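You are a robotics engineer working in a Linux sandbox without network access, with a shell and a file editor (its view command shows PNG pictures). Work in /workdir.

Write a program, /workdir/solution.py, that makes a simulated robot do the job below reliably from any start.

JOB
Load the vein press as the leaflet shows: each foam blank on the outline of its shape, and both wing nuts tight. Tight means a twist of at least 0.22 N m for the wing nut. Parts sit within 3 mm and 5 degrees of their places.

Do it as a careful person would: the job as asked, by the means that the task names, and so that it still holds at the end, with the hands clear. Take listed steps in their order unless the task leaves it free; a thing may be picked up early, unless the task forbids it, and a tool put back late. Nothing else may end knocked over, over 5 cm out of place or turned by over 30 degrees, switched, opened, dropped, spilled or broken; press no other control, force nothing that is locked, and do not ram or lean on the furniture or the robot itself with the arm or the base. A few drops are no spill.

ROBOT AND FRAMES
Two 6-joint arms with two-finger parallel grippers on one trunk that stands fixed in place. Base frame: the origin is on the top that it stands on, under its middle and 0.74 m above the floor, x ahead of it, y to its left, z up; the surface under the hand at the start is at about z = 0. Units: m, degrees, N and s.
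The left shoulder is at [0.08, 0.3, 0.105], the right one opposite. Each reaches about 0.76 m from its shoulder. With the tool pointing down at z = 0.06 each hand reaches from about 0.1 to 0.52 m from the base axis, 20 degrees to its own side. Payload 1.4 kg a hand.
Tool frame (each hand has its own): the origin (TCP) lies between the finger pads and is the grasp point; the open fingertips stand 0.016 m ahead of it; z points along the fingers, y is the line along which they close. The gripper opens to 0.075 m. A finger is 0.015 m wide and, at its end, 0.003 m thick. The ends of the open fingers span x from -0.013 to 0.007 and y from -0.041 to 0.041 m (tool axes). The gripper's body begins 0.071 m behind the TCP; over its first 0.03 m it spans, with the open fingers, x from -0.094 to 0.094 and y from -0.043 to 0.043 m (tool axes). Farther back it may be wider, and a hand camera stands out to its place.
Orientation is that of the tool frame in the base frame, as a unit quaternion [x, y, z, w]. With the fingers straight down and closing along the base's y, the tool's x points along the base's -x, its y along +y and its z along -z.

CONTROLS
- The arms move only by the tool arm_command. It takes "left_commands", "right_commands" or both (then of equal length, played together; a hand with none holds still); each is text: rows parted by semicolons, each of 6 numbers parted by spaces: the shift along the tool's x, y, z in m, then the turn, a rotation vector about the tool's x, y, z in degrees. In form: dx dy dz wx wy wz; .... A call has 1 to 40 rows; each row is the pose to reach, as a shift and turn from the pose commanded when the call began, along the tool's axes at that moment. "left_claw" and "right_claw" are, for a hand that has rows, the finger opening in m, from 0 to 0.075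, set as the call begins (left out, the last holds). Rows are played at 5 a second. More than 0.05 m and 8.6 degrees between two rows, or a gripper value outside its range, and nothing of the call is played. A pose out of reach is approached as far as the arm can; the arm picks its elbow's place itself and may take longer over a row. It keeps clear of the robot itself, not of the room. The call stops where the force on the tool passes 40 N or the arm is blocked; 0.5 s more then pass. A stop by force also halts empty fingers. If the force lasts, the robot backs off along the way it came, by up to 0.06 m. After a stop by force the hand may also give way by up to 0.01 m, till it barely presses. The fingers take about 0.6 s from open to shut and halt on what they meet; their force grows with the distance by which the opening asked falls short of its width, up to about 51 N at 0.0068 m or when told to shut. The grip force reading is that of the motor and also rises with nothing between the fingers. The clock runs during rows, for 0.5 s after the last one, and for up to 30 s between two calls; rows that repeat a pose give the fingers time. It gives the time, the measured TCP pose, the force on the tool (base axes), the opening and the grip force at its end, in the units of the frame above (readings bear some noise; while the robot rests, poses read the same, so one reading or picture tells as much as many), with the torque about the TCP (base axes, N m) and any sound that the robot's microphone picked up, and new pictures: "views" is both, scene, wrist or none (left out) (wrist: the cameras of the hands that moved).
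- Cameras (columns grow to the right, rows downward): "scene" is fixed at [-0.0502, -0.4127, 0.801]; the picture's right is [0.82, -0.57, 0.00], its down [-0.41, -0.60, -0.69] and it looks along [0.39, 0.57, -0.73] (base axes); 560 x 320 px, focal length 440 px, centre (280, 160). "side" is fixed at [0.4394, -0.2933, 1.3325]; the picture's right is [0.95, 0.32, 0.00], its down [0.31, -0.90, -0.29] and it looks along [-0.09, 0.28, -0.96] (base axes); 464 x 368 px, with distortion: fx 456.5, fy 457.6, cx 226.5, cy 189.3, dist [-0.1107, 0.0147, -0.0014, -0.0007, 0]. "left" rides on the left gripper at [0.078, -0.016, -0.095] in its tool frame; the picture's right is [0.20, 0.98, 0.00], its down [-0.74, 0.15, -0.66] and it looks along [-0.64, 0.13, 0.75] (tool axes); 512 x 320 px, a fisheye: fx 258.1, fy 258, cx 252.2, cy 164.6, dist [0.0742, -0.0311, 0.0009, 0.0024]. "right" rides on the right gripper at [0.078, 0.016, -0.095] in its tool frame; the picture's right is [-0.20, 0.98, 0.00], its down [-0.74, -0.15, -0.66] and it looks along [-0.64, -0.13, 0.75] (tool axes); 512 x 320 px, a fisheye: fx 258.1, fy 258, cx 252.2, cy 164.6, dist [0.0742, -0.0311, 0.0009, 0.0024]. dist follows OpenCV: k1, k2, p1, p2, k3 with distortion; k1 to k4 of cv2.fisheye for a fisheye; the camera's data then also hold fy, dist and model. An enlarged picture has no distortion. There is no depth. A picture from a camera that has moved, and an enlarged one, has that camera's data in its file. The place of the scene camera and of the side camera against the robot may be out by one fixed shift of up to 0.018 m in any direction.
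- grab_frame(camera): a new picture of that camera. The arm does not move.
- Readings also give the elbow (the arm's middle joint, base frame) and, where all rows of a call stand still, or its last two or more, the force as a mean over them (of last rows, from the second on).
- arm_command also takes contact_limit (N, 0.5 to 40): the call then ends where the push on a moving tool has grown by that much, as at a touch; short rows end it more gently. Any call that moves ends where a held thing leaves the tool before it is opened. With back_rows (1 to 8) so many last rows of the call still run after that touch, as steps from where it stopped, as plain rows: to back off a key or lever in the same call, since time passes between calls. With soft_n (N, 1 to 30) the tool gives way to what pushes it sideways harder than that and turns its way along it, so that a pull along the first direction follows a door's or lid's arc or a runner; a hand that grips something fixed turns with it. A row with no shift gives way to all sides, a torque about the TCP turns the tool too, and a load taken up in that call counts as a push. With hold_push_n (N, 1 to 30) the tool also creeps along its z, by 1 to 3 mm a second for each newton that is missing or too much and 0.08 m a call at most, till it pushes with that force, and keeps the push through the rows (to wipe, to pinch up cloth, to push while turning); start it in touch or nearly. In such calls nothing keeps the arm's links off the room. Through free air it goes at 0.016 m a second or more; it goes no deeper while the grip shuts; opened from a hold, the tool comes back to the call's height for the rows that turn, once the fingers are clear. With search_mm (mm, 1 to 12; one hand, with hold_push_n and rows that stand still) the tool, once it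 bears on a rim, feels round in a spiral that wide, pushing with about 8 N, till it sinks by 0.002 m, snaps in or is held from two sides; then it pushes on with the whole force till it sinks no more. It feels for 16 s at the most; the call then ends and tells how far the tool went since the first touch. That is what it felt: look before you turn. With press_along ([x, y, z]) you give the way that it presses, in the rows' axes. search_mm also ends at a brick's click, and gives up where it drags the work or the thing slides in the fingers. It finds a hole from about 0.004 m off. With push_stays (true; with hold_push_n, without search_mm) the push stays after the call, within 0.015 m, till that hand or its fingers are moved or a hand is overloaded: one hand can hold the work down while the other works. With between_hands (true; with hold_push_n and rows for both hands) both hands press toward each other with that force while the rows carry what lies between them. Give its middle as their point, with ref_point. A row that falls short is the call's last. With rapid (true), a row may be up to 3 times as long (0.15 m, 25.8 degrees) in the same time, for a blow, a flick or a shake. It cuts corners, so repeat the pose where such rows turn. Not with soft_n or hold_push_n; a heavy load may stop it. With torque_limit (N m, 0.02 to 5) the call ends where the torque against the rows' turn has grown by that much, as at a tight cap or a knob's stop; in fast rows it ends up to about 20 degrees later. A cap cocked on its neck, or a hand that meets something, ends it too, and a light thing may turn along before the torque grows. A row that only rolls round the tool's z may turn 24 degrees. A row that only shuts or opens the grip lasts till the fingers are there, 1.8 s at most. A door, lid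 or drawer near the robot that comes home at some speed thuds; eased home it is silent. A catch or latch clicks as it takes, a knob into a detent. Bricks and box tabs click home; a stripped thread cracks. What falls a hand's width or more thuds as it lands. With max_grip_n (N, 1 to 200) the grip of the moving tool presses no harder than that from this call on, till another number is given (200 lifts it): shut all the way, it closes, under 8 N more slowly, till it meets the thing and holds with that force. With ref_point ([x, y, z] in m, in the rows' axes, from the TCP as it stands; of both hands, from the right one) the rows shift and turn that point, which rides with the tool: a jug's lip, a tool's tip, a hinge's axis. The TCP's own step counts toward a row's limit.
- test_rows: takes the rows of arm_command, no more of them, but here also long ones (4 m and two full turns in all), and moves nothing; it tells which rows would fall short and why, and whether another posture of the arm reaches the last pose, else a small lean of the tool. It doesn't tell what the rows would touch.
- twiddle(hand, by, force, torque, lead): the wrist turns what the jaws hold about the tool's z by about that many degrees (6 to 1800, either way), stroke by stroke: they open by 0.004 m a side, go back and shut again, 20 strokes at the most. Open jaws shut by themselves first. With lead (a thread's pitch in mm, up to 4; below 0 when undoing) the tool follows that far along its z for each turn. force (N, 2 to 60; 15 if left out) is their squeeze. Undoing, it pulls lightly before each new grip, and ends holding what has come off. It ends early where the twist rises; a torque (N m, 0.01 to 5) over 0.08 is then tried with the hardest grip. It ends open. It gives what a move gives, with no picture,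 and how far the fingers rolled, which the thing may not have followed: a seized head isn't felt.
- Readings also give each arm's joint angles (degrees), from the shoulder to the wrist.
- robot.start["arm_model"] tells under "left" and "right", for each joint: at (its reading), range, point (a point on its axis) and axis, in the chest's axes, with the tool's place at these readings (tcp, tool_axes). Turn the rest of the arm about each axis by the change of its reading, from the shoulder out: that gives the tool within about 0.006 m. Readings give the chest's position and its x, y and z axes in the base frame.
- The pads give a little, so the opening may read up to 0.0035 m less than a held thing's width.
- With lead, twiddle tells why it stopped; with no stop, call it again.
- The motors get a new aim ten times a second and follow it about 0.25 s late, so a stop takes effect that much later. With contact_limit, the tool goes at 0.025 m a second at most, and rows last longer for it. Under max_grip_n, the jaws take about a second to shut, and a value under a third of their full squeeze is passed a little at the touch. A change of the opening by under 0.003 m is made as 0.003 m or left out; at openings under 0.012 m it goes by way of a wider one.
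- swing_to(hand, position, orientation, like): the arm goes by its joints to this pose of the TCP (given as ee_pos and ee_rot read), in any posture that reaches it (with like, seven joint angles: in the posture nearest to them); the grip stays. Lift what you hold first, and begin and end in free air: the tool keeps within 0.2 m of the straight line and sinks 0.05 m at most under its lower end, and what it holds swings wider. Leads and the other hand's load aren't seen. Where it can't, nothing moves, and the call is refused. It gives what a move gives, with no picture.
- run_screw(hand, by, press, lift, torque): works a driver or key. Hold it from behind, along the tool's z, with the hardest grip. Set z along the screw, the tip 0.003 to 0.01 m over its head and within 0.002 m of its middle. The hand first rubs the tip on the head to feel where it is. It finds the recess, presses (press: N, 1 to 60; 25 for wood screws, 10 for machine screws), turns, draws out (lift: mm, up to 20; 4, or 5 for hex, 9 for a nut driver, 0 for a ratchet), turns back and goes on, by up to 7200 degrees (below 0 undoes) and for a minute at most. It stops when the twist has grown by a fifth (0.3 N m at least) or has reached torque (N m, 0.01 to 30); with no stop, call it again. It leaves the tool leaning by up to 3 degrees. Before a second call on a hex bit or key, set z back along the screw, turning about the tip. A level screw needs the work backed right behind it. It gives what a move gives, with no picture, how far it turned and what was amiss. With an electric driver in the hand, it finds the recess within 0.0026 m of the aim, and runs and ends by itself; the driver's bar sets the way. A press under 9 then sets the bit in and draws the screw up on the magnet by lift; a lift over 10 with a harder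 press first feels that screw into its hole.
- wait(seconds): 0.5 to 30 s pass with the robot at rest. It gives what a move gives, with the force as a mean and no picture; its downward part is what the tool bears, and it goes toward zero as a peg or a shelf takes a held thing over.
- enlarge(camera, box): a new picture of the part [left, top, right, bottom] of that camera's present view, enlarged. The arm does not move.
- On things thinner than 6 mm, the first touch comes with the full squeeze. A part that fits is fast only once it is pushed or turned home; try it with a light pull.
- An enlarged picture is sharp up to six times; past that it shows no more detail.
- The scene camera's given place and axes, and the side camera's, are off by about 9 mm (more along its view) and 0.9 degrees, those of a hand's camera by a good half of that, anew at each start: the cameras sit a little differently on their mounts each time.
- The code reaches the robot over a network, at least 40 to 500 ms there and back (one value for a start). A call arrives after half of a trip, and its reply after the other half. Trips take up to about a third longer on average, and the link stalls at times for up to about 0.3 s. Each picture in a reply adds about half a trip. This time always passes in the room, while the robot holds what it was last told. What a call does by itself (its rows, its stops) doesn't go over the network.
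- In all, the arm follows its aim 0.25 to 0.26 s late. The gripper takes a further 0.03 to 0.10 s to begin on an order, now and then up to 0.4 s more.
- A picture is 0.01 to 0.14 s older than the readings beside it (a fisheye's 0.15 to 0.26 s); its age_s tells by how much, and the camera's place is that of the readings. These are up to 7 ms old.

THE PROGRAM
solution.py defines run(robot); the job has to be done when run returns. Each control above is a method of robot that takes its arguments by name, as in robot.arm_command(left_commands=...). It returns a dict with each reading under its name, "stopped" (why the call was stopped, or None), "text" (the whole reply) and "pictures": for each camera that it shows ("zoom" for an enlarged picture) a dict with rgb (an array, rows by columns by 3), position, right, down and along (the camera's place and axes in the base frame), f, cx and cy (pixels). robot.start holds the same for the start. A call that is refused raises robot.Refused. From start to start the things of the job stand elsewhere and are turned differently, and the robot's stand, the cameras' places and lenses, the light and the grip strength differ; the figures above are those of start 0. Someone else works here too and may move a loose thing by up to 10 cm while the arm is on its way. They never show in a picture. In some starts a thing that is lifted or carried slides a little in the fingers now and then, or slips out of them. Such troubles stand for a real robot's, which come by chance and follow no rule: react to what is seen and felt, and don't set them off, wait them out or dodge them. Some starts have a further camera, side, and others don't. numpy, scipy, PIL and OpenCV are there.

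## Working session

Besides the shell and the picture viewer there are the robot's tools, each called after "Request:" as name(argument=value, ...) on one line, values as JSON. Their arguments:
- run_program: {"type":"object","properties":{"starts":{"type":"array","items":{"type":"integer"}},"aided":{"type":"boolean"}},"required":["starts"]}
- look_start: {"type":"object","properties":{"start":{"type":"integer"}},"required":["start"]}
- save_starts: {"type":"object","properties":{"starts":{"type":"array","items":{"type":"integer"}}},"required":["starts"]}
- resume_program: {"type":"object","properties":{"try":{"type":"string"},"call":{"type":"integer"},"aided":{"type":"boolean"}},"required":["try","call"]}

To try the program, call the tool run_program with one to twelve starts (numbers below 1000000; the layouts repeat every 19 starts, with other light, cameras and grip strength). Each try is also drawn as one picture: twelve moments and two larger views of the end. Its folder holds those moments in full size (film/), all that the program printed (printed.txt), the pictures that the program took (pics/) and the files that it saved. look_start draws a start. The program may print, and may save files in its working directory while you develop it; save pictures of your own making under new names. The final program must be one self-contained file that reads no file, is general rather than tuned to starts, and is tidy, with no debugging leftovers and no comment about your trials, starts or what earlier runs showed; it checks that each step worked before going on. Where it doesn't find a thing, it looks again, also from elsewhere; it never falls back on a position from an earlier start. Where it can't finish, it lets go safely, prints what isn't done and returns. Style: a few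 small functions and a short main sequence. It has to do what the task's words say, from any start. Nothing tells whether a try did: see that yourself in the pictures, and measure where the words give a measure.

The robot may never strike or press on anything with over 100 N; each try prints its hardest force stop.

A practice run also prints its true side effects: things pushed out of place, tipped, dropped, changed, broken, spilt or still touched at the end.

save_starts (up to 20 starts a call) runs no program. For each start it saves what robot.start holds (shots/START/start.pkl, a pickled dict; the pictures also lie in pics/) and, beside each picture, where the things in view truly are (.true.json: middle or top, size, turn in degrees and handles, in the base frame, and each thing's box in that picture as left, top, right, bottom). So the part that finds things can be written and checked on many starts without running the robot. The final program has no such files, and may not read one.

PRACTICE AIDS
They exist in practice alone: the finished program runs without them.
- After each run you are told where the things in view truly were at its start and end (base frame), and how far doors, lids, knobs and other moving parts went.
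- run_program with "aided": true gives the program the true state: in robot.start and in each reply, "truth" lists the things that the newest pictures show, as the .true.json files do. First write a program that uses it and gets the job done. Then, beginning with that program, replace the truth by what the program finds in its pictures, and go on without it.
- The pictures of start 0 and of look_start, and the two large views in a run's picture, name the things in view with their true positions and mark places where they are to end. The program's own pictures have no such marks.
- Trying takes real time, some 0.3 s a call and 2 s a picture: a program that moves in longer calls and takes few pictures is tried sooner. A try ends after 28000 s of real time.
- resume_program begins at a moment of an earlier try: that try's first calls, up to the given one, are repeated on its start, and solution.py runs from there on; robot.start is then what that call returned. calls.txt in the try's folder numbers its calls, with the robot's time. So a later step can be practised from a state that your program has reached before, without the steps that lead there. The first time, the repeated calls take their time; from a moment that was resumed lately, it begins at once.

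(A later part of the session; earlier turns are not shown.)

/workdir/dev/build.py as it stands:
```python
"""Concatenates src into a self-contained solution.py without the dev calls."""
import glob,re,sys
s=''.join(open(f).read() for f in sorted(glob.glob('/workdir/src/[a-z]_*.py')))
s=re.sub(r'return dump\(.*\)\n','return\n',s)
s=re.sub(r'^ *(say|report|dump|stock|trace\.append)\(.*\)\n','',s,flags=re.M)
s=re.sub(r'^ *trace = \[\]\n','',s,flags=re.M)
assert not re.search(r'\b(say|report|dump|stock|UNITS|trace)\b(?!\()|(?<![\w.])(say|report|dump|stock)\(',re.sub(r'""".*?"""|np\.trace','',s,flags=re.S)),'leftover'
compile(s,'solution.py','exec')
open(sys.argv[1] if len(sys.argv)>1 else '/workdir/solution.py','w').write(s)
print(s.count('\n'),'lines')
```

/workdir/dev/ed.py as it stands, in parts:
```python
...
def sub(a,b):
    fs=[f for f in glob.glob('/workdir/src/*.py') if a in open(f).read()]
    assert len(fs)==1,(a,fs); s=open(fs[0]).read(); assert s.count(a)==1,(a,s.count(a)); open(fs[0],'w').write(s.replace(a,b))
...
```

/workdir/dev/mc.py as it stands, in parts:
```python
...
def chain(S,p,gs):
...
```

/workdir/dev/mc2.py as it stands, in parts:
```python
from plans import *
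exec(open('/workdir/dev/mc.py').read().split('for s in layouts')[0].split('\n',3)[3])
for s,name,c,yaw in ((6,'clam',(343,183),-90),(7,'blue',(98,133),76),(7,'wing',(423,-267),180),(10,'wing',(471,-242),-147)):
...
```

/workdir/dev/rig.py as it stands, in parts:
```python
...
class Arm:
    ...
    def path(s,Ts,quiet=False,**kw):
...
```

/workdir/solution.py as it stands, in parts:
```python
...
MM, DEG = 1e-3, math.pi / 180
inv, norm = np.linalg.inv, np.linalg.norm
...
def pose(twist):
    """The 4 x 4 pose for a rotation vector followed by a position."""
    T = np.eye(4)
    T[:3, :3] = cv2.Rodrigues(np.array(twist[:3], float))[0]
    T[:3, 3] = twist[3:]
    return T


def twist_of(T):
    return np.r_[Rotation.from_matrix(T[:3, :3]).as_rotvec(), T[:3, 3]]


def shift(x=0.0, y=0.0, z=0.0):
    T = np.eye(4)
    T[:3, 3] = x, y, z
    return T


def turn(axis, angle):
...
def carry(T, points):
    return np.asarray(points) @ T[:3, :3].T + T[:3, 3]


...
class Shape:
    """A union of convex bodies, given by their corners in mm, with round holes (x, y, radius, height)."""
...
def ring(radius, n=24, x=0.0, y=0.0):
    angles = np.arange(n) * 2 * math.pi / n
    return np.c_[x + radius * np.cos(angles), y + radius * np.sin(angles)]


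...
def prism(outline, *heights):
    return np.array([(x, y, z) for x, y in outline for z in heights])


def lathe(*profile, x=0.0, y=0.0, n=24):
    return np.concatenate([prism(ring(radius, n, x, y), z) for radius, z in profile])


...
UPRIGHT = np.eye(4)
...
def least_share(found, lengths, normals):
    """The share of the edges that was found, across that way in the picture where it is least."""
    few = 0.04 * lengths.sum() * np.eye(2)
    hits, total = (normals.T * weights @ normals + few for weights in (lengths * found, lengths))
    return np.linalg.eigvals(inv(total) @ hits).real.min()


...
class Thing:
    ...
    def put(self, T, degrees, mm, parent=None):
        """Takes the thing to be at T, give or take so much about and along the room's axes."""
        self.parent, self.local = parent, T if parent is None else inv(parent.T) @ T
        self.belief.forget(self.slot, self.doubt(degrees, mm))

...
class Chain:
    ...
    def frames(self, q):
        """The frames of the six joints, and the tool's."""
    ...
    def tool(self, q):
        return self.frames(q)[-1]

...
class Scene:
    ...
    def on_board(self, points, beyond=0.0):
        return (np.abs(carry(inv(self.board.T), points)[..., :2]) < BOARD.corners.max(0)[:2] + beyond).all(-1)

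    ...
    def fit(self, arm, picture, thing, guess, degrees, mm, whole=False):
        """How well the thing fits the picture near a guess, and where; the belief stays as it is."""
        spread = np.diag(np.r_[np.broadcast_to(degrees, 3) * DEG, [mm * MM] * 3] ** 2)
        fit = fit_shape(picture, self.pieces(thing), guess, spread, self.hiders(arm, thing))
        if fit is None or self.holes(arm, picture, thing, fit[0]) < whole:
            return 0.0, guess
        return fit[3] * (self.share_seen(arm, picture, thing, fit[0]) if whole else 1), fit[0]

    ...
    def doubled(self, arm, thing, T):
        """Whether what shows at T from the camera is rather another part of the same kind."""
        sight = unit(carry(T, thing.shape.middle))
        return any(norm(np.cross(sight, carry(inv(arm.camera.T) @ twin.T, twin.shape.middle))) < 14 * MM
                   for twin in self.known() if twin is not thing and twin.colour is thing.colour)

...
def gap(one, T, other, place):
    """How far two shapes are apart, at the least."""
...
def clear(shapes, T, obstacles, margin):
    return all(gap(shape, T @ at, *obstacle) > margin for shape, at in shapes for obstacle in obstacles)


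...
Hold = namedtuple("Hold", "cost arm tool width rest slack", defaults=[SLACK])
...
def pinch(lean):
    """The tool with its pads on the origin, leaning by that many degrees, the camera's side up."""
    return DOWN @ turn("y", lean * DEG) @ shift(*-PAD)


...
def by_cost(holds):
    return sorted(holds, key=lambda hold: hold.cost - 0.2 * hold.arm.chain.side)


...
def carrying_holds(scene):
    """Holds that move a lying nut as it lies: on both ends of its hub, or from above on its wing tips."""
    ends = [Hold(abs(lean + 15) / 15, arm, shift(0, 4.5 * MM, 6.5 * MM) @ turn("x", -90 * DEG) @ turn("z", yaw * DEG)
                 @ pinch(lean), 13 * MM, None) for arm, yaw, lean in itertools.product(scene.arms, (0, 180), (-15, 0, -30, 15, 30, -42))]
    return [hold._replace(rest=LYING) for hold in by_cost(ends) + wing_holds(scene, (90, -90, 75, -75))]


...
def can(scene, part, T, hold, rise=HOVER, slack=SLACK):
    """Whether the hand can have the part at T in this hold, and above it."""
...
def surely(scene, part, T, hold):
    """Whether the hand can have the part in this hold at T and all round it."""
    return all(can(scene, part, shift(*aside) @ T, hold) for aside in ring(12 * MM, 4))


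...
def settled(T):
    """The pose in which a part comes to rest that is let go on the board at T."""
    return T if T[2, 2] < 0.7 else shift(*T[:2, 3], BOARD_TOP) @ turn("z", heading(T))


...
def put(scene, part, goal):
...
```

```bash
cd /workdir && sed -n 1560,1860p solution.py
```

```text
    arm = part.parent
    if sinks(scene, part, goal, height) or check_held(scene, part) and sinks(scene, part, goal, height):
        return
    free = arm.T[2, 3] - target(part, goal)[2, 3] + 4 * MM
    for aside in asides:
        arm.slide(shift(*aside) @ target(part, goal, free), shake=0.8)
        if sinks(scene, part, goal, height - 1.5 * MM, aside):
            return
    raise Trouble("the %s does not go down its posts" % part.name)


def thread(scene, part, goal):
    """Feels for the posts with the part, and lowers it over them a little at a time."""
    rise = line_up(scene, part, goal)
    first, *others = *np.arange(rise - 28 * MM, 4 * MM, -14 * MM), -2 * MM
    feel_down(scene, part, goal, first, np.r_[ring(2 * MM, 6), ring(4 * MM, 10)])
    felt = np.diag([0, 0, (part.shape in SLABS) / (0.3 * DEG), 1 / (0.5 * MM), 1 / (0.5 * MM), 0]) ** 2
    part.loosen((0, 0, 0.3), (1, 1, 0))
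    scene.belief.absorb(scene.base, part, shift(z=first) @ goal.local, felt, np.zeros(6))
    for height in others:
        feel_down(scene, part, goal, height, ring(2.5 * MM, 6))
    let_go(scene, part, goal, rise)


def check_placed(scene, arm, part, goal):
    """Looks at the part that was let go, from elsewhere if need be. Tells whether it sits at its goal."""
    others = (shot[0] for shot in itertools.islice(views(scene, part.T[:3, 3], 0.24), 2))
    for arm in itertools.chain([arm], others):
        if look(scene, arm, part):
            break
    else:
        lose(scene, arm, part, "is not where it was put")
    if part.shape in BLANKS and goal.anchor is not scene.board:
        look(scene, arm, goal.anchor, False)
    return goal.anchor is not scene.board and (part.shape not in BLANKS or misplaced(part, goal) < 1.8 * MM)


def slid_home(scene, arm, part, goal):
    """Whether a part that has left the hand over the posts has come to its goal by itself."""
    place, where = goal.anchor.T @ goal.local, part.last if part.local is None else part.T[:3, 3]
    if part.parent is not arm and goal.anchor is scene.base and norm(where[:2] - place[:2, 3]) < 25 * MM:
        part.put(place, (0.1, 0.1, 20 if part.shape is NUT else 0.3), (0.4, 0.4, 0.1), scene.base)
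        with suppress(Trouble):
            return check_placed(scene, arm, part, goal)
    return False


def put(scene, part, goal):
    arm = part.parent
    if goal.anchor is not scene.base:
        set_down(scene, part, goal)
    elif part.shape is NUT:
        start_nut(scene, part, goal)
    else:
        thread(scene, part, goal)
    return check_placed(scene, arm, part, goal)


def put_aside(scene, part):
    set_down(scene, part, replan(scene, part, []))


def recover(scene, trouble):
    """Gets the hands into free air after a step that failed."""
    for arm in scene.arms:
        with suppress(Trouble):
            if 2 * MM < arm.opening < 10 * MM:  # the fingers have shut on a post
                arm.grip(20 * MM)
            retreat(scene, arm)
    for part in scene.parts:
        with suppress(Trouble):
            if part.parent in scene.arms:
                check_held(scene, part)


def bring(scene, part, goals):
    """Gets the part to one of the goals, taking it anew as often as that needs."""
    mishaps, goal = 0, None
    for _ in range(16):
        find(scene, part)
        try:
            if part.parent not in scene.arms:
                if mishaps:
                    study(scene, part)
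                hold, goal = plan(scene, part, goals)
                pick(scene, part, hold)
                mishaps = 0
                goal = as_held(scene, part, hold, goal)
            else:
                goal = replan(scene, part, goals if mishaps < 3 else [])
            if put(scene, part, goal):
                return
        except Trouble as trouble:
            mishaps += 1
            recover(scene, trouble)
            if goal and slid_home(scene, hold.arm, part, goal):
                return
    raise Trouble("the %s could not be placed" % part.name)


# ---------------------------------------------------------------- the wing nuts

def go_round(arm, centre, tool, first, last, step=7, **options):
    """Takes the tool round the upright through the centre, from one angle to another."""
    angles = np.linspace(first, last, int(abs(last - first) / (step * DEG)) + 2)[1:]
    corners = [arm.joints_for(centre @ turn("z", angle) @ tool, 0) for angle in angles]
    if any(q is None for q in corners):
        raise Trouble("out of reach")
    aims = arm.route(corners)
    arm.play(aims + aims[-1:], **options)


def start_nut(scene, nut, goal):
    """Presses the nut lightly on its post and turns it, till a light pull shows that the thread has caught."""
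    arm = nut.parent
    line_up(scene, nut, goal)
    arm.slide(target(nut, goal, -4 * MM), shake=0.7)
    centre, tool = scene.base.T @ goal.local, inv(nut.local)
    with suppress(Stiff):
        go_round(arm, shift(z=-4 * MM) @ centre, tool, 0, -FIRST_TURN, torque_limit=1.5 * SNUG)
    pressed = arm.T
    arm.slide(shift(z=7 * MM) @ pressed, shake=0.6)
    if arm.T[2, 3] - pressed[2, 3] > 3 * MM:
        raise Trouble("the wing nut has not caught")
    arm.slide(pressed, shake=0)
    turned = heading(inv(centre) @ nut.T)
    arm.grip(WINGS_CLEAR)
    nut.put(centre @ shift(z=turned / math.tau * PITCH) @ turn("z", turned), (0.3, 0.3, 5), 0.3, scene.base)


def hub(scene, nut):
    """Where the nut's hub is, with the axes of the press; it can't be much lower than its washer's top."""
    x, y, z = nut.local[:3, 3]
    return scene.base.T @ shift(x, y, max(z, SEAT - 0.5 * MM))


def turning_hold(scene, nut):
    """The hold in which a hand can turn the nut farthest on its post, and the angles between which it can."""
    centre, spans = hub(scene, nut), []
    for hold in upright_holds(scene, nut):
        wide = hold._replace(width=43 * MM)
        free = 2 * "".join("-+"[can(scene, nut, centre @ turn("z", angle * DEG), wide, 0)] for angle in range(0, 360, 5))
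        span = max(free.split("-"), key=len)
        spans.append((len(span), hold, free.index(span) * 5 * DEG))
        if len(span) > 44:
            break
    length, hold, low = max(spans, key=lambda span: span[0])
    if length < 37:
        raise Trouble("no hand can turn the wing nut")
    spare = max(length - 41, 0) / 4
    return hold, low + spare * 5 * DEG, low + (length - 1 - spare) * 5 * DEG


def twist(arm):
    return arm.reply[arm.hand + "_ft_torque"][2]


def wind(arm, centre, tool, first, last, brisk):
    """Turns the gripped nut: briskly while it runs free, then by steps too small to raise the twist much over TWIST."""
    turned = lambda: (heading(inv(centre) @ arm.T @ inv(tool)) - first + 1.5 * math.pi) % math.tau - 1.5 * math.pi
    with suppress(Stiff):
        if brisk:
            go_round(arm, centre, tool, first, last, torque_limit=SNUG)
            return turned()
    angle = first + turned()
    while angle > last and twist(arm) < TWIST:
        step = min(4 * DEG, (TWIST + 0.15 - twist(arm)) / WRIST_STIFFNESS)
        go_round(arm, centre, tool, angle, angle - step)
        angle -= step
    return turned()


def stroke(scene, nut, hold, first, last):
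    """Grips the nut's hub, turns it and lets go. Tells whether it was tight."""
    arm, centre = hold.arm, hub(scene, nut)
    arm.slide(centre @ turn("z", first) @ hold.tool, shake=0.7)
    arm.grip(0.0)
    try:
        if abs(arm.opening - 16 * MM) > 3 * MM:
            raise Trouble("the fingers have missed the wing nut")
        turned = wind(arm, centre, hold.tool, first, last, nut.local[2, 3] > SEAT + 0.5 * MM)
        nut.local = nut.local @ shift(z=turned / math.tau * PITCH) @ turn("z", turned)
        return twist(arm) >= TWIST
    finally:
        arm.grip(WINGS_CLEAR)


def grip_angle(nut, high):
    """The highest angle at which the fingers get at the nut's hub, between its wings."""
    return min(high, high + ASKEW - (high + ASKEW - heading(nut.local)) % math.pi)


def screw(scene, nut, down_to):
    """Turns the nut by half turns till it is down to that height, or tight on its washer."""
    hold, low, high = turning_hold(scene, nut)
    arm, angle = hold.arm, grip_angle(nut, high)
    tool = hub(scene, nut) @ turn("z", angle) @ hold.tool
    rise = next(z for z in (0.04, 0.03, 0.02, 0.01, 0) if z == 0 or arm.joints_for(shift(z=z) @ tool) is not None)
    travel(scene, arm, shift(z=rise) @ tool, WINGS_CLEAR)
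    for count in range(24):
        left = (nut.local[2, 3] - down_to) / PITCH * math.tau
        if left < 20 * DEG:
            return
        if count % 2 == 0 or nut.local[2, 3] < SEAT + 0.5 * MM:
            sight_nut(scene, arm, nut, count == 0)
        first = grip_angle(nut, high)
        go_round(arm, hub(scene, nut), hold.tool, angle, first)
        angle = max(low, first - left, first - math.pi)
        if stroke(scene, nut, hold, first, angle):
            if nut.local[2, 3] < SEAT + 1.5 * MM:
                return
            raise Trouble("the wing nut is stuck above its washer")
    raise Trouble("the wing nut does not get tight")


def sight_nut(scene, arm, nut, wide):
    """Measures the press and how the nut stands on it; the fingers may have slid round its hub."""
    scene.base.loosen((0, 0, 0.2), (0.3, 0.3, 0))
    confirm(scene, arm, scene.base, wide)
    picture = arm.shoot(carry(nut.T, nut.shape.middle), 0.032)
    guesses = [inv(arm.camera.T) @ nut.T @ turn("z", yaw * DEG) for yaw in (0, 20, 40, -20, 70, 110, 140)]
    _, seen = max((scene.fit(arm, picture, nut, guess, (1, 1, 6), 1) for guess in guesses), key=lambda fit: fit[0])
    nut.loosen((0, 0, 25), (0.1, 0.1, 0.3))
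    if (scene.track(arm, picture, nut, seen, 0.45) or 0) <= 0.45:
        raise Trouble("the wing nut does not show on its post")


# ---------------------------------------------------------------- the job

def on_posts(scene, height, xs=(0,), yaws=(0,)):
    return [Goal(scene.base, shift(x * MM, 0, height * MM) @ turn("z", yaw * DEG)) for x in xs for yaw in yaws]


def free_posts(scene, kind):
    return [x for x in POSTS if not any(part.parent is scene.base and part.local[0, 3] * x > 0 for part in kind)]


def insist(scene, step, *arguments):
    """Does a step, beginning it anew if it fails."""
    for retries in (4, 3, 2, 1, 0):
        try:
            return step(scene, *arguments)
        except Trouble as trouble:
            recover(scene, trouble)
            if not retries:
                raise


def find_all(scene):
    if scene.base.local is None:
        survey(scene)
    find(scene, scene.base)
    for part in scene.parts:
        with suppress(Trouble):
            find(scene, part)


def stack(scene):
    bring(scene, scene.teal, on_posts(scene, 14))
    bring(scene, scene.leaf, [Goal(scene.teal, shift(z=14 * MM))])
    bring(scene, scene.cream, on_posts(scene, 31))
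    bring(scene, scene.petal, [Goal(scene.cream, shift(z=14 * MM))])
    bring(scene, scene.blue, on_posts(scene, 48))
    bring(scene, scene.bar, on_posts(scene, 62, yaws=(0, 180)))
    for washer in scene.washers:
        bring(scene, washer, on_posts(scene, 76, free_posts(scene, scene.washers), range(0, 360, 20)))


def clamp(scene):
    """Runs both nuts down before either is tightened, so that the bar stays level."""
    for nut in scene.nuts:
        bring(scene, nut, on_posts(scene, 92.3, free_posts(scene, scene.nuts), range(0, 360, 10)))
        insist(scene, screw, nut, SEAT + 0.5 * MM)
    for nut in (scene.nuts[1], *scene.nuts):
        insist(scene, screw, nut, 0)


def leave(scene):
    """Puts down what a hand still holds, and takes both hands away."""
    for part in scene.parts:
        with suppress(Trouble):
            if part.parent in scene.arms:
                insist(scene, put_aside, part)
    for arm in scene.arms:
        with suppress(Trouble):
            retreat(scene, arm)
            insist(scene, park, arm)


def run(robot):
    scene = Scene(robot)
    try:
        insist(scene, find_all)
        stack(scene)
        clamp(scene)
        print("The press is loaded and both wing nuts are tight.")
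    except Trouble as trouble:
        missing = [part.name for part in scene.parts[1:] if part.parent is not scene.base]
        print("Not done: %s. The wing nuts are not tight. Not on the press: %s." % (trouble, ", ".join(missing) or "nothing"))
    leave(scene)
```

```bash
cd /workdir && awk 'length>120 {print FILENAME": "FNR": "length": "$0}' src/*.py; python3 -m pyflakes solution.py 2>&1 | head; cat dev/ed.py
```

```text
src/b_parts.py: 53: 124: MAST = Shape(lathe((60, 0), (60, 45), (42, 90), x=5, n=12), np.r_[lathe((32, 60), x=5, n=8), lathe((32, 700), x=-100, n=8)])
src/c_see.py: 154: 126:     quality = min(np.average(found[outline], weights=lengths[outline]), 0.25 + least_share(found, lengths * telling, normals))
src/e_chain.py: 36: 122:         axes = frames[range(6), :3, [2, 1, 1, 1, 0, 2]] * np.array([-self.side, 1, 1, 1, -self.side, -self.side])[:, None]
src/g_scene.py: 109: 121:         ranges = [narrow] * (thing.parent is arm and thing in self.parts) + [inv(inv(3 * spread + narrow) + inv(widest))]
src/g_scene.py: 137: 123:         points = carry(T, prism(np.r_[ring(1.5, 4, x, y), ring(7.5, 12, x, y)], 12.5 if thing is self.base else 14.5) * MM)
src/g_scene.py: 206: 122:             fits.append(self.fit(arm, picture, thing, camera @ T @ turn("z", yaw * DEG) @ rest, (3, 3, 6), 6, whole=True))
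src/g_scene.py: 207: 133:         quality, seen = max((fit for fit in fits if not self.doubled(arm, thing, fit[1])), key=lambda fit: fit[0], default=(0, None))
src/h_move.py: 75: 126:     room = [min(gap(shape, arm.chain.tool(q) @ at, *other) for shape, at in shapes for other in others) for q in (here, goal)]
src/i_hold.py: 77: 137:                  @ pinch(lean), 13 * MM, None) for arm, yaw, lean in itertools.product(scene.arms, (0, 180), (-15, 0, -30, 15, 30, -42))]
src/i_hold.py: 108: 125:             return by_cost(hold._replace(cost=hold.cost + 0.8 * tries(hold), slack=min(slack, hold.slack)) for hold in found)
src/i_hold.py: 131: 130:             if scene.on_board(carry(T, part.shape.corners), -8 * MM).all() and clear([(part.shape, UPRIGHT)], T, others, 12 * MM):
src/i_hold.py: 147: 122:             if lasts is None or any(surely(scene, part, settled(place @ firsts[0].rest), hold) for hold in lasts[:count]):
src/j_job.py: 32: 122:     swings = [turn("y", angle * DEG) for angle in (0, 12, -12, 25, -25)] + [turn("x", angle * DEG) for angle in (25, -25)]
src/j_job.py: 86: 126:         part.put(arm.T @ pose(twist_of(inv(arm.T) @ part.T @ hold.tool) * [0, 1, 0, 1, 0, 1]) @ inv(hold.tool), 0.7, 0.8, arm)
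src/j_job.py: 93: 125:     say("gripped", arm.opening, arm.reply[arm.hand + "_grasp_force"], twist_of(inv(lifted) @ shift(z=HOVER) @ arm.T) / UNITS)
src/j_job.py: 185: 152:     say("down", round(height * 1e3), np.array(aside) / MM, twist_of(inv(target(part, goal, height)) @ arm.T) / UNITS, arm.reply[arm.hand + "_ft_force"])
src/k_nuts.py: 46: 121:         free = 2 * "".join("-+"[can(scene, nut, centre @ turn("z", angle * DEG), wide, 0)] for angle in range(0, 360, 5))
src/l_main.py: 77: 126:         print("Not done: %s. The wing nuts are not tight. Not on the press: %s." % (trouble, ", ".join(missing) or "nothing"))
python3.13: No module named pyflakes
import glob,re
def sub(a,b):
    fs=[f for f in glob.glob('/workdir/src/*.py') if a in open(f).read()]
    assert len(fs)==1,(a,fs); s=open(fs[0]).read(); assert s.count(a)==1,(a,s.count(a)); open(fs[0],'w').write(s.replace(a,b))
def fn(name,new,indent=''):
    """replace a whole function"""
    pat=re.compile(r'^%sdef %s\(.*?(?=^%s(?:def |class |@)|^# ---|^\S|\Z)'%(indent,name,indent),re.S|re.M) if indent else re.compile(r'^def %s\(.*?\n(?=\S|\Z)'%name,re.S|re.M)
    fs=[f for f in glob.glob('/workdir/src/*.py') if re.search(r'^%sdef %s\('%(indent,name),open(f).read(),re.M)]
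    assert len(fs)==1,(name,fs); s=open(fs[0]).read(); m=pat.search(s); old=m.group(0)
    tail=old[len(old.rstrip('\n')):]
    open(fs[0],'w').write(s[:m.start()]+(new.strip('\n')+tail if new.strip() else '')+s[m.end():])
```

```bash
cd /workdir && cp -r src dev/src_053 && cd dev && cat > /tmp/e1.py <<'EOF'
import sys; sys.path.insert(0,'/workdir/dev')
from ed import sub
sub('''MAST = Shape(lathe((60, 0), (60, 45), (42, 90), x=5, n=12), np.r_[lathe((32, 60), x=5, n=8), lathe((32, 700), x=-100, n=8)])''',
'''MAST = Shape(lathe((60, 0), (60, 45), (42, 90), x=5, n=12),
             np.r_[lathe((32, 60), x=5, n=8), lathe((32, 700), x=-100, n=8)])''')
sub('''    quality = min(np.average(found[outline], weights=lengths[outline]), 0.25 + least_share(found, lengths * telling, normals))''',
'''    quality = min(np.average(found[outline], weights=lengths[outline]),
                  0.25 + least_share(found, lengths * telling, normals))''')
sub('''        axes = frames[range(6), :3, [2, 1, 1, 1, 0, 2]] * np.array([-self.side, 1, 1, 1, -self.side, -self.side])[:, None]''',
'''        signs = np.array([-self.side, 1, 1, 1, -self.side, -self.side])
        axes = frames[range(6), :3, [2, 1, 1, 1, 0, 2]] * signs[:, None]''')
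sub('''        ranges = [narrow] * (thing.parent is arm and thing in self.parts) + [inv(inv(3 * spread + narrow) + inv(widest))]''',
'''        held = thing.parent is arm and thing in self.parts
        ranges = [narrow] * held + [inv(inv(3 * spread + narrow) + inv(widest))]''')
sub('''        points = carry(T, prism(np.r_[ring(1.5, 4, x, y), ring(7.5, 12, x, y)], 12.5 if thing is self.base else 14.5) * MM)''',
'''        top = 12.5 if thing is self.base else 14.5
        points = carry(T, prism(np.r_[ring(1.5, 4, x, y), ring(7.5, 12, x, y)], top) * MM)''')
sub('''            fits.append(self.fit(arm, picture, thing, camera @ T @ turn("z", yaw * DEG) @ rest, (3, 3, 6), 6, whole=True))
        quality, seen = max((fit for fit in fits if not self.doubled(arm, thing, fit[1])), key=lambda fit: fit[0], default=(0, None))''',
'''            guess = camera @ T @ turn("z", yaw * DEG) @ rest
            fits.append(self.fit(arm, picture, thing, guess, (3, 3, 6), 6, whole=True))
        fits = [fit for fit in fits if not self.doubled(arm, thing, fit[1])]
        quality, seen = max(fits, key=lambda fit: fit[0], default=(0, None))''')
sub('''    room = [min(gap(shape, arm.chain.tool(q) @ at, *other) for shape, at in shapes for other in others) for q in (here, goal)]''',
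'''    room = [min(gap(shape, arm.chain.tool(q) @ at, *other) for shape, at in shapes for other in others)
            for q in (here, goal)]''')
sub('''    ends = [Hold(abs(lean + 15) / 15, arm, shift(0, 4.5 * MM, 6.5 * MM) @ turn("x", -90 * DEG) @ turn("z", yaw * DEG)
                 @ pinch(lean), 13 * MM, None) for arm, yaw, lean in itertools.product(scene.arms, (0, 180), (-15, 0, -30, 15, 30, -42))]''',
'''    side = shift(0, 4.5 * MM, 6.5 * MM) @ turn("x", -90 * DEG)
    ends = [Hold(abs(lean + 15) / 15, arm, side @ turn("z", yaw * DEG) @ pinch(lean), 13 * MM, None)
            for arm, yaw, lean in itertools.product(scene.arms, (0, 180), (-15, 0, -30, 15, 30, -42))]''')
sub('''            return by_cost(hold._replace(cost=hold.cost + 0.8 * tries(hold), slack=min(slack, hold.slack)) for hold in found)''',
'''            return by_cost(hold._replace(cost=hold.cost + 0.8 * tries(hold), slack=min(slack, hold.slack))
                           for hold in found)''')
sub('''            if scene.on_board(carry(T, part.shape.corners), -8 * MM).all() and clear([(part.shape, UPRIGHT)], T, others, 12 * MM):''',
'''            if (scene.on_board(carry(T, part.shape.corners), -8 * MM).all()
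                    and clear([(part.shape, UPRIGHT)], T, others, 12 * MM)):''')
sub('''            if lasts is None or any(surely(scene, part, settled(place @ firsts[0].rest), hold) for hold in lasts[:count]):''',
'''            left = settled(place @ firsts[0].rest)
            if lasts is None or any(surely(scene, part, left, hold) for hold in lasts[:count]):''')
sub('''    swings = [turn("y", angle * DEG) for angle in (0, 12, -12, 25, -25)] + [turn("x", angle * DEG) for angle in (25, -25)]''',
'''    swings = [turn("y", angle * DEG) for angle in (0, 12, -12, 25, -25)]
    swings += [turn("x", angle * DEG) for angle in (25, -25)]''')
sub('''        part.put(arm.T @ pose(twist_of(inv(arm.T) @ part.T @ hold.tool) * [0, 1, 0, 1, 0, 1]) @ inv(hold.tool), 0.7, 0.8, arm)''',
'''        centred = pose(twist_of(inv(arm.T) @ part.T @ hold.tool) * [0, 1, 0, 1, 0, 1])
        part.put(arm.T @ centred @ inv(hold.tool), 0.7, 0.8, arm)''')
sub('''        free = 2 * "".join("-+"[can(scene, nut, centre @ turn("z", angle * DEG), wide, 0)] for angle in range(0, 360, 5))''',
'''        free = 2 * "".join("-+"[can(scene, nut, centre @ turn("z", angle * DEG), wide, 0)]
                           for angle in range(0, 360, 5))''')
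sub('''        missing = [part.name for part in scene.parts[1:] if part.parent is not scene.base]
        print("Not done: %s. The wing nuts are not tight. Not on the press: %s." % (trouble, ", ".join(missing) or "nothing"))''',
'''        missing = ", ".join(part.name for part in scene.parts[1:] if part.parent is not scene.base) or "nothing"
        print("Not done: %s. The wing nuts are not tight. Not on the press: %s." % (trouble, missing))''')
EOF
python3 /tmp/e1.py && cd .. && python3 dev/build.py && awk 'length>120 {print FNR": "length": "$0}' solution.py; grep -n "scene.teal, shift\|scene.cream, shift\|def let_go" solution.py; python3 -c "import solution"
```

```text
1874 lines
1485:def let_go(scene, part, goal, rise):
1834:    bring(scene, scene.leaf, [Goal(scene.teal, shift(z=14 * MM))])
1836:    bring(scene, scene.petal, [Goal(scene.cream, shift(z=14 * MM))])
```

Request:
run_program(starts=[57,58,59,60,61,62])

```text
start 57: the program ran to its end; ended at 2011 s after 902 calls; force stops 0; side effects: none; picture: runs/054_start57/film.png
truly, at the start (base frame, m): press base middle [0.33, 0.1, 0.056], turned -90.0 degrees; teal mould middle [0.355, 0.315, 0.016], turned -90.0 degrees; foam leaf blank middle [0.363, -0.071, 0.019], turned -90.0 degrees; cream mould middle [0.45, 0.315, 0.016], turned -90.0 degrees; foam petal blank middle [0.275, -0.07, 0.019], turned -90.0 degrees; blue mould middle [0.216, 0.399, 0.016], turned 117.0 degrees; clamp bar middle [0.455, 0.1, 0.016], turned -90.0 degrees; thick washer middle [0.418, -0.064, 0.014], turned -152.0 degrees; thick washer middle [0.43, -0.016, 0.014], turned -139.0 degrees; wing nut middle [0.351, -0.188, 0.018], turned 83.0 degrees; wing nut middle [0.192, 0.04, 0.008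], turned 115.0 degrees; red plug middle [0.376, -0.409, 0.007], turned -90.0 degrees; red plug middle [0.376, -0.481, 0.007], turned -90.0 degrees; press work board middle [0.35, 0.1, 0.009], turned -90.0 degrees; red lead middle [0.267, -0.445, 0.003]; vein press leaflet middle [0.605, 0.137, 0.133], turned -90.0 degrees
truly, at the end (base frame, m): press base middle [0.33, 0.101, 0.056], turned -90.0 degrees; teal mould middle [0.33, 0.102, 0.03], turned -90.0 degrees; foam leaf blank middle [0.328, 0.1, 0.038], turned -90.0 degrees; cream mould middle [0.33, 0.101, 0.047], turned -90.0 degrees; foam petal blank middle [0.331, 0.1, 0.055], turned -90.0 degrees; blue mould middle [0.331, 0.101, 0.063], turned -91.0 degrees; clamp bar middle [0.331, 0.102, 0.077], turned -91.0 degrees; thick washer middle [0.33, 0.031, 0.089], turned -161.0 degrees; thick washer middle [0.331, 0.171, 0.089], turned -114.0 degrees; wing nut middle [0.331, 0.171, 0.105], turned 44.0 degrees; wing nut middle [0.33, 0.031, 0.105], turned -33.0 degrees; red lead middle [0.267, -0.445, 0.003]; red plug middle [0.376, -0.409, 0.007], turned -90.0 degrees; red plug middle [0.376, -0.481, 0.007], turned -90.0 degrees; white plug middle [0.376, -0.558, 0.007], turned -90.0 degrees; press work board middle [0.35, 0.101, 0.009], turned -90.0 degrees
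The press is loaded and both wing nuts are tight.

start 58: the program ran to its end; ended at 1694 s after 847 calls; force stops 0; side effects: none; picture: runs/054_start58/film.png
truly, at the start (base frame, m): press base middle [0.33, 0.1, 0.056], turned -90.0 degrees; teal mould middle [0.355, 0.315, 0.016], turned -90.0 degrees; foam leaf blank middle [0.363, -0.071, 0.019], turned -90.0 degrees; cream mould middle [0.45, 0.315, 0.016], turned -90.0 degrees; foam petal blank middle [0.275, -0.07, 0.019], turned -90.0 degrees; blue mould middle [0.196, 0.202, 0.015], turned 113.0 degrees; clamp bar middle [0.455, 0.1, 0.016], turned -90.0 degrees; thick washer middle [0.462, -0.068, 0.014], turned 139.0 degrees; thick washer middle [0.397, 0.154, 0.014], turned 14.0 degrees; wing nut middle [0.438, -0.212, 0.018], turned -106.0 degrees; wing nut middle [0.209, -0.064, 0.018], turned -64.0 degrees; red plug middle [0.376, -0.409, 0.007], turned -90.0 degrees; red plug middle [0.376, -0.481, 0.007], turned -90.0 degrees; press work board middle [0.35, 0.1, 0.009], turned -90.0 degrees; red lead middle [0.267, -0.445, 0.003]; vein press leaflet middle [0.621, 0.13, 0.133], turned -91.0 degrees
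truly, at the end (base frame, m): press base middle [0.33, 0.101, 0.056], turned -90.0 degrees; teal mould middle [0.33, 0.101, 0.03], turned -90.0 degrees; foam leaf blank middle [0.328, 0.101, 0.038], turned -90.0 degrees; cream mould middle [0.33, 0.1, 0.047], turned -90.0 degrees; foam petal blank middle [0.331, 0.099, 0.055], turned -90.0 degrees; blue mould middle [0.331, 0.1, 0.063], turned -90.0 degrees; clamp bar middle [0.331, 0.101, 0.077], turned -90.0 degrees; thick washer middle [0.331, 0.031, 0.088], turned 79.0 degrees; thick washer middle [0.331, 0.17, 0.089], turned -76.0 degrees; wing nut middle [0.331, 0.171, 0.105], turned 85.0 degrees; wing nut middle [0.33, 0.031, 0.105], turned 123.0 degrees; red lead middle [0.267, -0.445, 0.003]; red plug middle [0.376, -0.409, 0.007], turned -90.0 degrees; red plug middle [0.376, -0.481, 0.007], turned -90.0 degrees; white plug middle [0.376, -0.558, 0.007], turned -90.0 degrees; press work board middle [0.35, 0.1, 0.009], turned -90.0 degrees
The press is loaded and both wing nuts are tight.

start 59: the program ran to its end; ended at 1788 s after 861 calls; force stops 0; side effects: none; picture: runs/054_start59/film.png
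truly, at the start (base frame, m): press base middle [0.33, 0.2, 0.056], turned -90.0 degrees; teal mould middle [0.365, 0.398, 0.016], turned 82.0 degrees; foam leaf blank middle [0.363, 0.029, 0.019], turned -90.0 degrees; cream mould middle [0.45, 0.415, 0.016], turned -90.0 degrees; foam petal blank middle [0.275, 0.03, 0.019], turned -90.0 degrees; blue mould middle [0.189, 0.428, 0.015], turned 21.0 degrees; clamp bar middle [0.455, 0.2, 0.016], turned -90.0 degrees; thick washer middle [0.45, 0.086, 0.014], turned -149.0 degrees; thick washer middle [0.45, -0.015, 0.014], turned 90.0 degrees; wing nut middle [0.219, -0.115, 0.018], turned 102.0 degrees; wing nut middle [0.353, -0.132, 0.008], turned 92.0 degrees; red plug middle [0.376, -0.309, 0.007], turned -90.0 degrees; red plug middle [0.376, -0.381, 0.007], turned -90.0 degrees; press work board middle [0.35, 0.2, 0.009], turned -90.0 degrees; red lead middle [0.267, -0.345, 0.003]; white plug middle [0.376, -0.458, 0.007], turned -90.0 degrees
truly, at the end (base frame, m): press base middle [0.331, 0.201, 0.056], turned -90.0 degrees; teal mould middle [0.331, 0.201, 0.03], turned -90.0 degrees; foam leaf blank middle [0.331, 0.201, 0.038], turned -91.0 degrees; cream mould middle [0.332, 0.202, 0.047], turned -90.0 degrees; foam petal blank middle [0.331, 0.201, 0.055], turned -91.0 degrees; blue mould middle [0.331, 0.201, 0.063], turned -90.0 degrees; clamp bar middle [0.332, 0.201, 0.077], turned 90.0 degrees; thick washer middle [0.332, 0.271, 0.089], turned -122.0 degrees; thick washer middle [0.331, 0.131, 0.088], turned 78.0 degrees; wing nut middle [0.33, 0.131, 0.105], turned -59.0 degrees; wing nut middle [0.331, 0.271, 0.105], turned 124.0 degrees; red lead middle [0.267, -0.345, 0.003];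 red plug middle [0.376, -0.381, 0.007], turned -90.0 degrees; red plug middle [0.376, -0.309, 0.007], turned -90.0 degrees; white plug middle [0.376, -0.458, 0.007], turned -90.0 degrees; press work board middle [0.35, 0.201, 0.009], turned -90.0 degrees
The press is loaded and both wing nuts are tight.

start 60: the program ran to its end; ended at 1892 s after 885 calls; force stops 0; side effects: none; picture: runs/054_start60/film.png
truly, at the start (base frame, m): press base middle [0.287, 0.142, 0.056], turned 96.0 degrees; teal mould middle [0.305, 0.365, 0.016], turned -90.0 degrees; foam leaf blank middle [0.313, -0.021, 0.019], turned -90.0 degrees; cream mould middle [0.4, 0.365, 0.016], turned -90.0 degrees; foam petal blank middle [0.225, -0.02, 0.019], turned -90.0 degrees; blue mould middle [0.21, 0.414, 0.016], turned -74.0 degrees; clamp bar middle [0.405, 0.15, 0.016], turned -90.0 degrees; thick washer middle [0.38, -0.027, 0.014], turned -10.0 degrees; thick washer middle [0.364, 0.035, 0.014], turned -16.0 degrees; wing nut middle [0.139, -0.014, 0.008], turned 13.0 degrees; wing nut middle [0.313, -0.132, 0.018], turned 171.0 degrees; red plug middle [0.326, -0.359, 0.007], turned -90.0 degrees; press work board middle [0.3, 0.15, 0.009], turned -90.0 degrees; vein press leaflet middle [0.563, 0.119, 0.133], turned -90.0 degrees; red plug middle [0.326, -0.431, 0.007], turned -90.0 degrees; red lead middle [0.217, -0.395, 0.003]
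truly, at the end (base frame, m): press base middle [0.287, 0.142, 0.056], turned 95.0 degrees; teal mould middle [0.287, 0.142, 0.03], turned 95.0 degrees; foam leaf blank middle [0.289, 0.142, 0.038], turned 96.0 degrees; cream mould middle [0.286, 0.143, 0.047], turned 95.0 degrees; foam petal blank middle [0.286, 0.144, 0.055], turned 95.0 degrees; blue mould middle [0.287, 0.141, 0.063], turned 95.0 degrees; clamp bar middle [0.286, 0.142, 0.077], turned -85.0 degrees; thick washer middle [0.293, 0.072, 0.089], turned 80.0 degrees; thick washer middle [0.28, 0.212, 0.088], turned 79.0 degrees; wing nut middle [0.28, 0.212, 0.105], turned -118.0 degrees; wing nut middle [0.293, 0.072, 0.106], turned 166.0 degrees; red lead middle [0.217, -0.395, 0.003]; red plug middle [0.326, -0.359, 0.007], turned -90.0 degrees; red plug middle [0.326, -0.431, 0.007], turned -90.0 degrees; white plug middle [0.326, -0.508, 0.007], turned -90.0 degrees; press work board middle [0.3, 0.15, 0.009], turned -90.0 degrees
The press is loaded and both wing nuts are tight.

start 61: the program ran to its end; ended at 2076 s after 871 calls; force stops 0; side effects: none; picture: runs/054_start61/film.png
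truly, at the start (base frame, m): press base middle [0.33, 0.2, 0.056], turned -90.0 degrees; teal mould middle [0.355, 0.415, 0.016], turned -90.0 degrees; foam leaf blank middle [0.363, 0.029, 0.019], turned -90.0 degrees; cream mould middle [0.45, 0.415, 0.016], turned -90.0 degrees; foam petal blank middle [0.275, 0.03, 0.019], turned -90.0 degrees; blue mould middle [0.248, 0.447, 0.016], turned 83.0 degrees; clamp bar middle [0.429, 0.217, 0.016], turned -70.0 degrees; thick washer middle [0.475, 0.066, 0.014], turned 60.0 degrees; thick washer middle [0.45, -0.015, 0.014], turned 90.0 degrees; wing nut middle [0.439, -0.091, 0.018], turned -150.0 degrees; wing nut middle [0.207, 0.174, 0.018], turned -135.0 degrees; red plug middle [0.376, -0.309, 0.007], turned -90.0 degrees; red plug middle [0.376, -0.381, 0.007], turned -90.0 degrees; press work board middle [0.35, 0.2, 0.009], turned -90.0 degrees; red lead middle [0.267, -0.345, 0.003]; white plug middle [0.376, -0.458, 0.007], turned -90.0 degrees
truly, at the end (base frame, m): press base middle [0.33, 0.2, 0.056], turned -90.0 degrees; teal mould middle [0.331, 0.201, 0.03], turned -91.0 degrees; foam leaf blank middle [0.329, 0.2, 0.038], turned -91.0 degrees; cream mould middle [0.33, 0.201, 0.047], turned -91.0 degrees; foam petal blank middle [0.331, 0.201, 0.055], turned -90.0 degrees; blue mould middle [0.331, 0.201, 0.063], turned -91.0 degrees; clamp bar middle [0.331, 0.199, 0.077], turned 89.0 degrees; thick washer middle [0.33, 0.27, 0.089], turned 70.0 degrees; thick washer middle [0.33, 0.13, 0.088], turned 100.0 degrees; wing nut middle [0.331, 0.27, 0.106], turned -175.0 degrees; wing nut middle [0.33, 0.13, 0.105], turned -91.0 degrees; red lead middle [0.267, -0.345, 0.003]; red plug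 middle [0.376, -0.381, 0.007], turned -90.0 degrees; red plug middle [0.376, -0.309, 0.007], turned -90.0 degrees; white plug middle [0.376, -0.458, 0.007], turned -90.0 degrees; press work board middle [0.35, 0.2, 0.009], turned -90.0 degrees
The press is loaded and both wing nuts are tight.

start 62: the program ran to its end; ended at 1691 s after 907 calls; force stops 0; side effects: none; picture: runs/054_start62/film.png
truly, at the start (base frame, m): press base middle [0.33, 0.1, 0.056], turned -90.0 degrees; teal mould middle [0.355, 0.315, 0.016], turned -90.0 degrees; foam leaf blank middle [0.363, -0.071, 0.019], turned -90.0 degrees; cream mould middle [0.45, 0.315, 0.016], turned -90.0 degrees; foam petal blank middle [0.275, -0.07, 0.019], turned -90.0 degrees; blue mould middle [0.212, 0.188, 0.016], turned -105.0 degrees; clamp bar middle [0.455, 0.1, 0.016], turned -90.0 degrees; thick washer middle [0.411, 0.032, 0.014], turned -105.0 degrees; thick washer middle [0.471, -0.026, 0.014], turned 174.0 degrees; wing nut middle [0.433, -0.227, 0.008], turned 137.0 degrees; wing nut middle [0.191, -0.121, 0.008], turned 53.0 degrees; red plug middle [0.376, -0.409, 0.007], turned -90.0 degrees; red plug middle [0.376, -0.481, 0.007], turned -90.0 degrees; press work board middle [0.35, 0.1, 0.009], turned -90.0 degrees; red lead middle [0.267, -0.445, 0.003]; vein press leaflet middle [0.608, 0.102, 0.133], turned -91.0 degrees
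truly, at the end (base frame, m): press base middle [0.331, 0.101, 0.056], turned -90.0 degrees; teal mould middle [0.33, 0.101, 0.03], turned -90.0 degrees; foam leaf blank middle [0.329, 0.099, 0.038], turned -90.0 degrees; cream mould middle [0.33, 0.1, 0.047], turned -90.0 degrees; foam petal blank middle [0.33, 0.1, 0.055], turned -90.0 degrees; blue mould middle [0.332, 0.101, 0.063], turned -90.0 degrees; clamp bar middle [0.332, 0.101, 0.077], turned -90.0 degrees; thick washer middle [0.332, 0.17, 0.089], turned 151.0 degrees; thick washer middle [0.33, 0.03, 0.088], turned 87.0 degrees; wing nut middle [0.331, 0.171, 0.106], turned 146.0 degrees; wing nut middle [0.33, 0.031, 0.105], turned -81.0 degrees; red lead middle [0.267, -0.445, 0.003]; red plug middle [0.376, -0.409, 0.007], turned -90.0 degrees; red plug middle [0.376, -0.481, 0.007], turned -90.0 degrees; white plug middle [0.376, -0.558, 0.007], turned -90.0 degrees; press work board middle [0.35, 0.101, 0.009], turned -90.0 degrees
The press is loaded and both wing nuts are tight.
```

```bash
cd /workdir && cp solution.py dev/solution_054.py && ls runs/054_start59 && ls runs/054_start59/film runs/054_start59/pics | head -30 && tail -5 runs/054_start59/calls.txt | cut -c1-300
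```

```text
calls.txt
film
film.png
pics
printed.txt
solution.py
runs/054_start59/film:
00_0s.png
01_54s.png
02_120s.png
03_196s.png
04_279s.png
05_435s.png
06_608s.png
07_890s.png
08_1046s.png
09_1298s.png
10_1522s.png
11_1788s.png

runs/054_start59/pics:
000_left.json
000_left.png
000_right.json
000_right.png
000_scene.json
000_scene.png
000_side.json
000_side.png
005_right.json
005_right.png
008_right.json
008_right.png
010_zoom.json
010_zoom.png
013_zoom.json
857 1778.2 s arm_command
858 1779.3 s arm_command
859 1781.9 s arm_command
860 1782.8 s arm_command
861 1787.4 s arm_command
```

View /workdir/runs/054_start59/film.png

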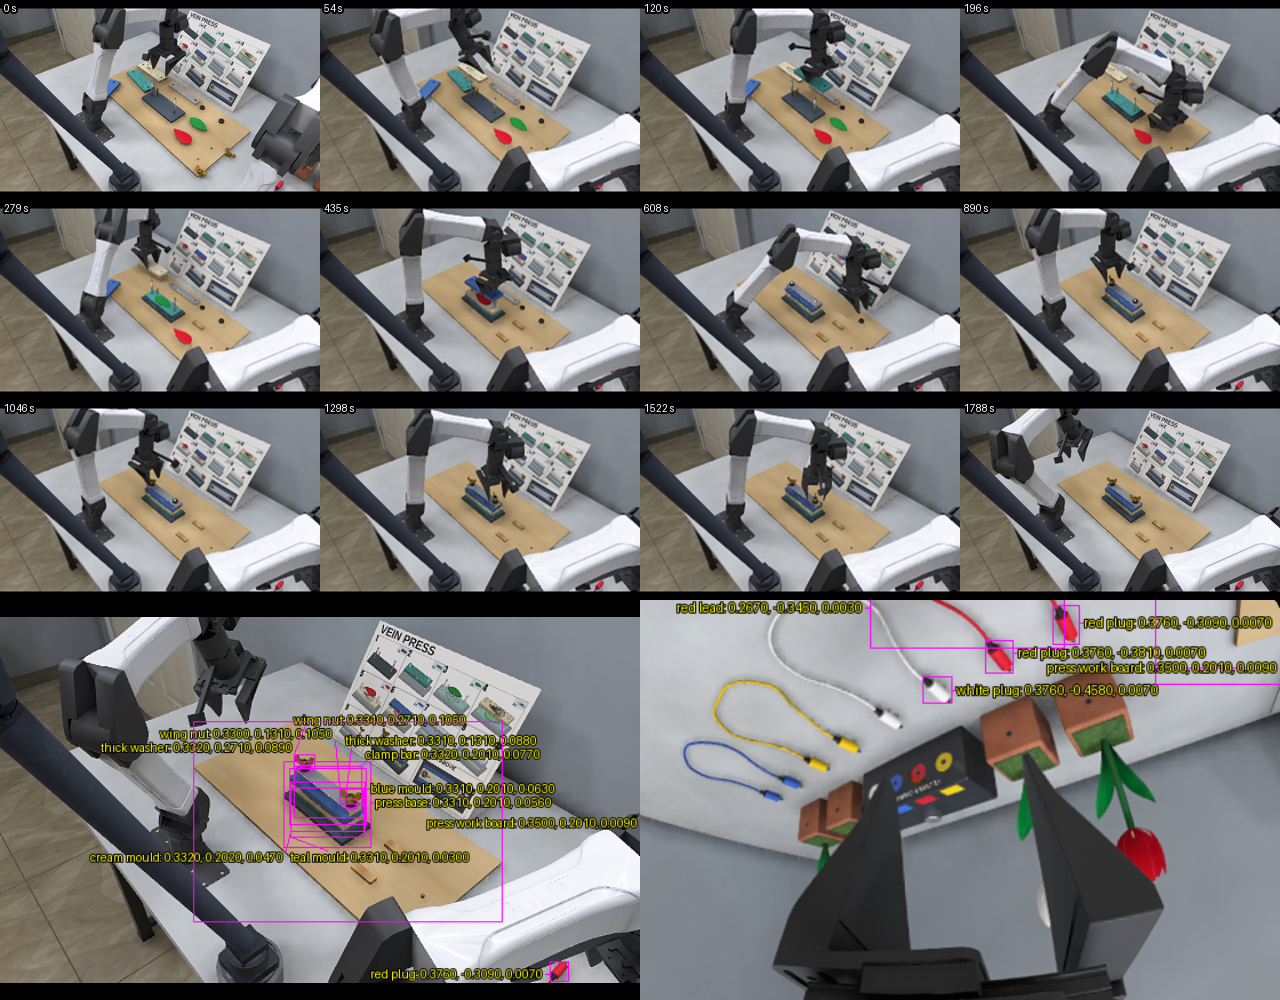

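```bash
cd /workdir && awk '$2>190 && $2<262' runs/054_start59/calls.txt | tr '\n' ';' | sed 's/ s / /g; s/arm_command/a/g' ; echo; ls runs/054_start59/pics | grep png | awk -F_ '$1>100 && $1<200' | tr '\n' ' '
```

```text
80 192.6 a;81 195.8 a;82 198.9 a;83 202.0 a;84 205.1 a;85 208.2 a;86 211.6 a;87 213.4 a;88 213.6 enlarge;89 216.8 a;90 219.9 a;91 220.2 grab_frame;92 220.5 enlarge;93 220.8 enlarge;94 221.2 enlarge;95 225.9 a;96 226.1 enlarge;97 226.5 enlarge;98 226.8 enlarge;99 230.1 a;100 233.2 a;101 236.4 a;102 236.6 enlarge;103 236.9 enlarge;104 237.3 enlarge;105 239.7 a;106 241.7 a;107 241.9 grab_frame;108 242.3 enlarge;109 242.6 enlarge;110 242.9 enlarge;111 250.6 a;112 250.8 grab_frame;113 251.2 enlarge;114 251.4 enlarge;115 255.1 a;116 255.3 enlarge;117 255.6 enlarge;118 259.1 a;
111_zoom.png 115_left.png 116_zoom.png 117_zoom.png 118_zoom.png 120_zoom.png 121_zoom.png 122_zoom.png 127_zoom.png 128_zoom.png 129_zoom.png 132_left.png 133_zoom.png 134_zoom.png 135_zoom.png 138_left.png 139_zoom.png 140_zoom.png 142_zoom.png 143_zoom.png 153_zoom.png 154_zoom.png 158_left.png 159_zoom.png 160_zoom.png 161_zoom.png 162_zoom.png 166_zoom.png 167_zoom.png 168_zoom.png 169_zoom.png 179_left.png 180_zoom.png 181_zoom.png 183_left.png 184_zoom.png 188_zoom.png 196_zoom.png 
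```

```bash
cd /workdir && cat dev/mont.py && P=runs/054_start59/pics && python3 dev/mont.py 3 0.8 $P/127_zoom.png $P/128_zoom.png $P/129_zoom.png $P/132_left.png $P/133_zoom.png $P/134_zoom.png
```

```text
import sys
from PIL import Image, ImageDraw
def mont(files,out,cols=3,scale=1):
    ims=[Image.open(f).convert('RGB') for f in files]
    if scale!=1: ims=[i.resize((int(i.width*scale),int(i.height*scale)),Image.LANCZOS) for i in ims]
    w=max(i.width for i in ims);h=max(i.height for i in ims)
    W=Image.new('RGB',(w*min(cols,len(ims)),h*((len(ims)+cols-1)//cols)))
    for k,(i,f) in enumerate(zip(ims,files)):
        ImageDraw.Draw(i).text((3,3),f.split('/')[-1][:-4],fill='yellow')
        W.paste(i,(w*(k%cols),h*(k//cols)))
    W.save(out)
if __name__=='__main__':
    mont(sys.argv[3:],'/tmp/v.png',int(sys.argv[1]),float(sys.argv[2]))
```

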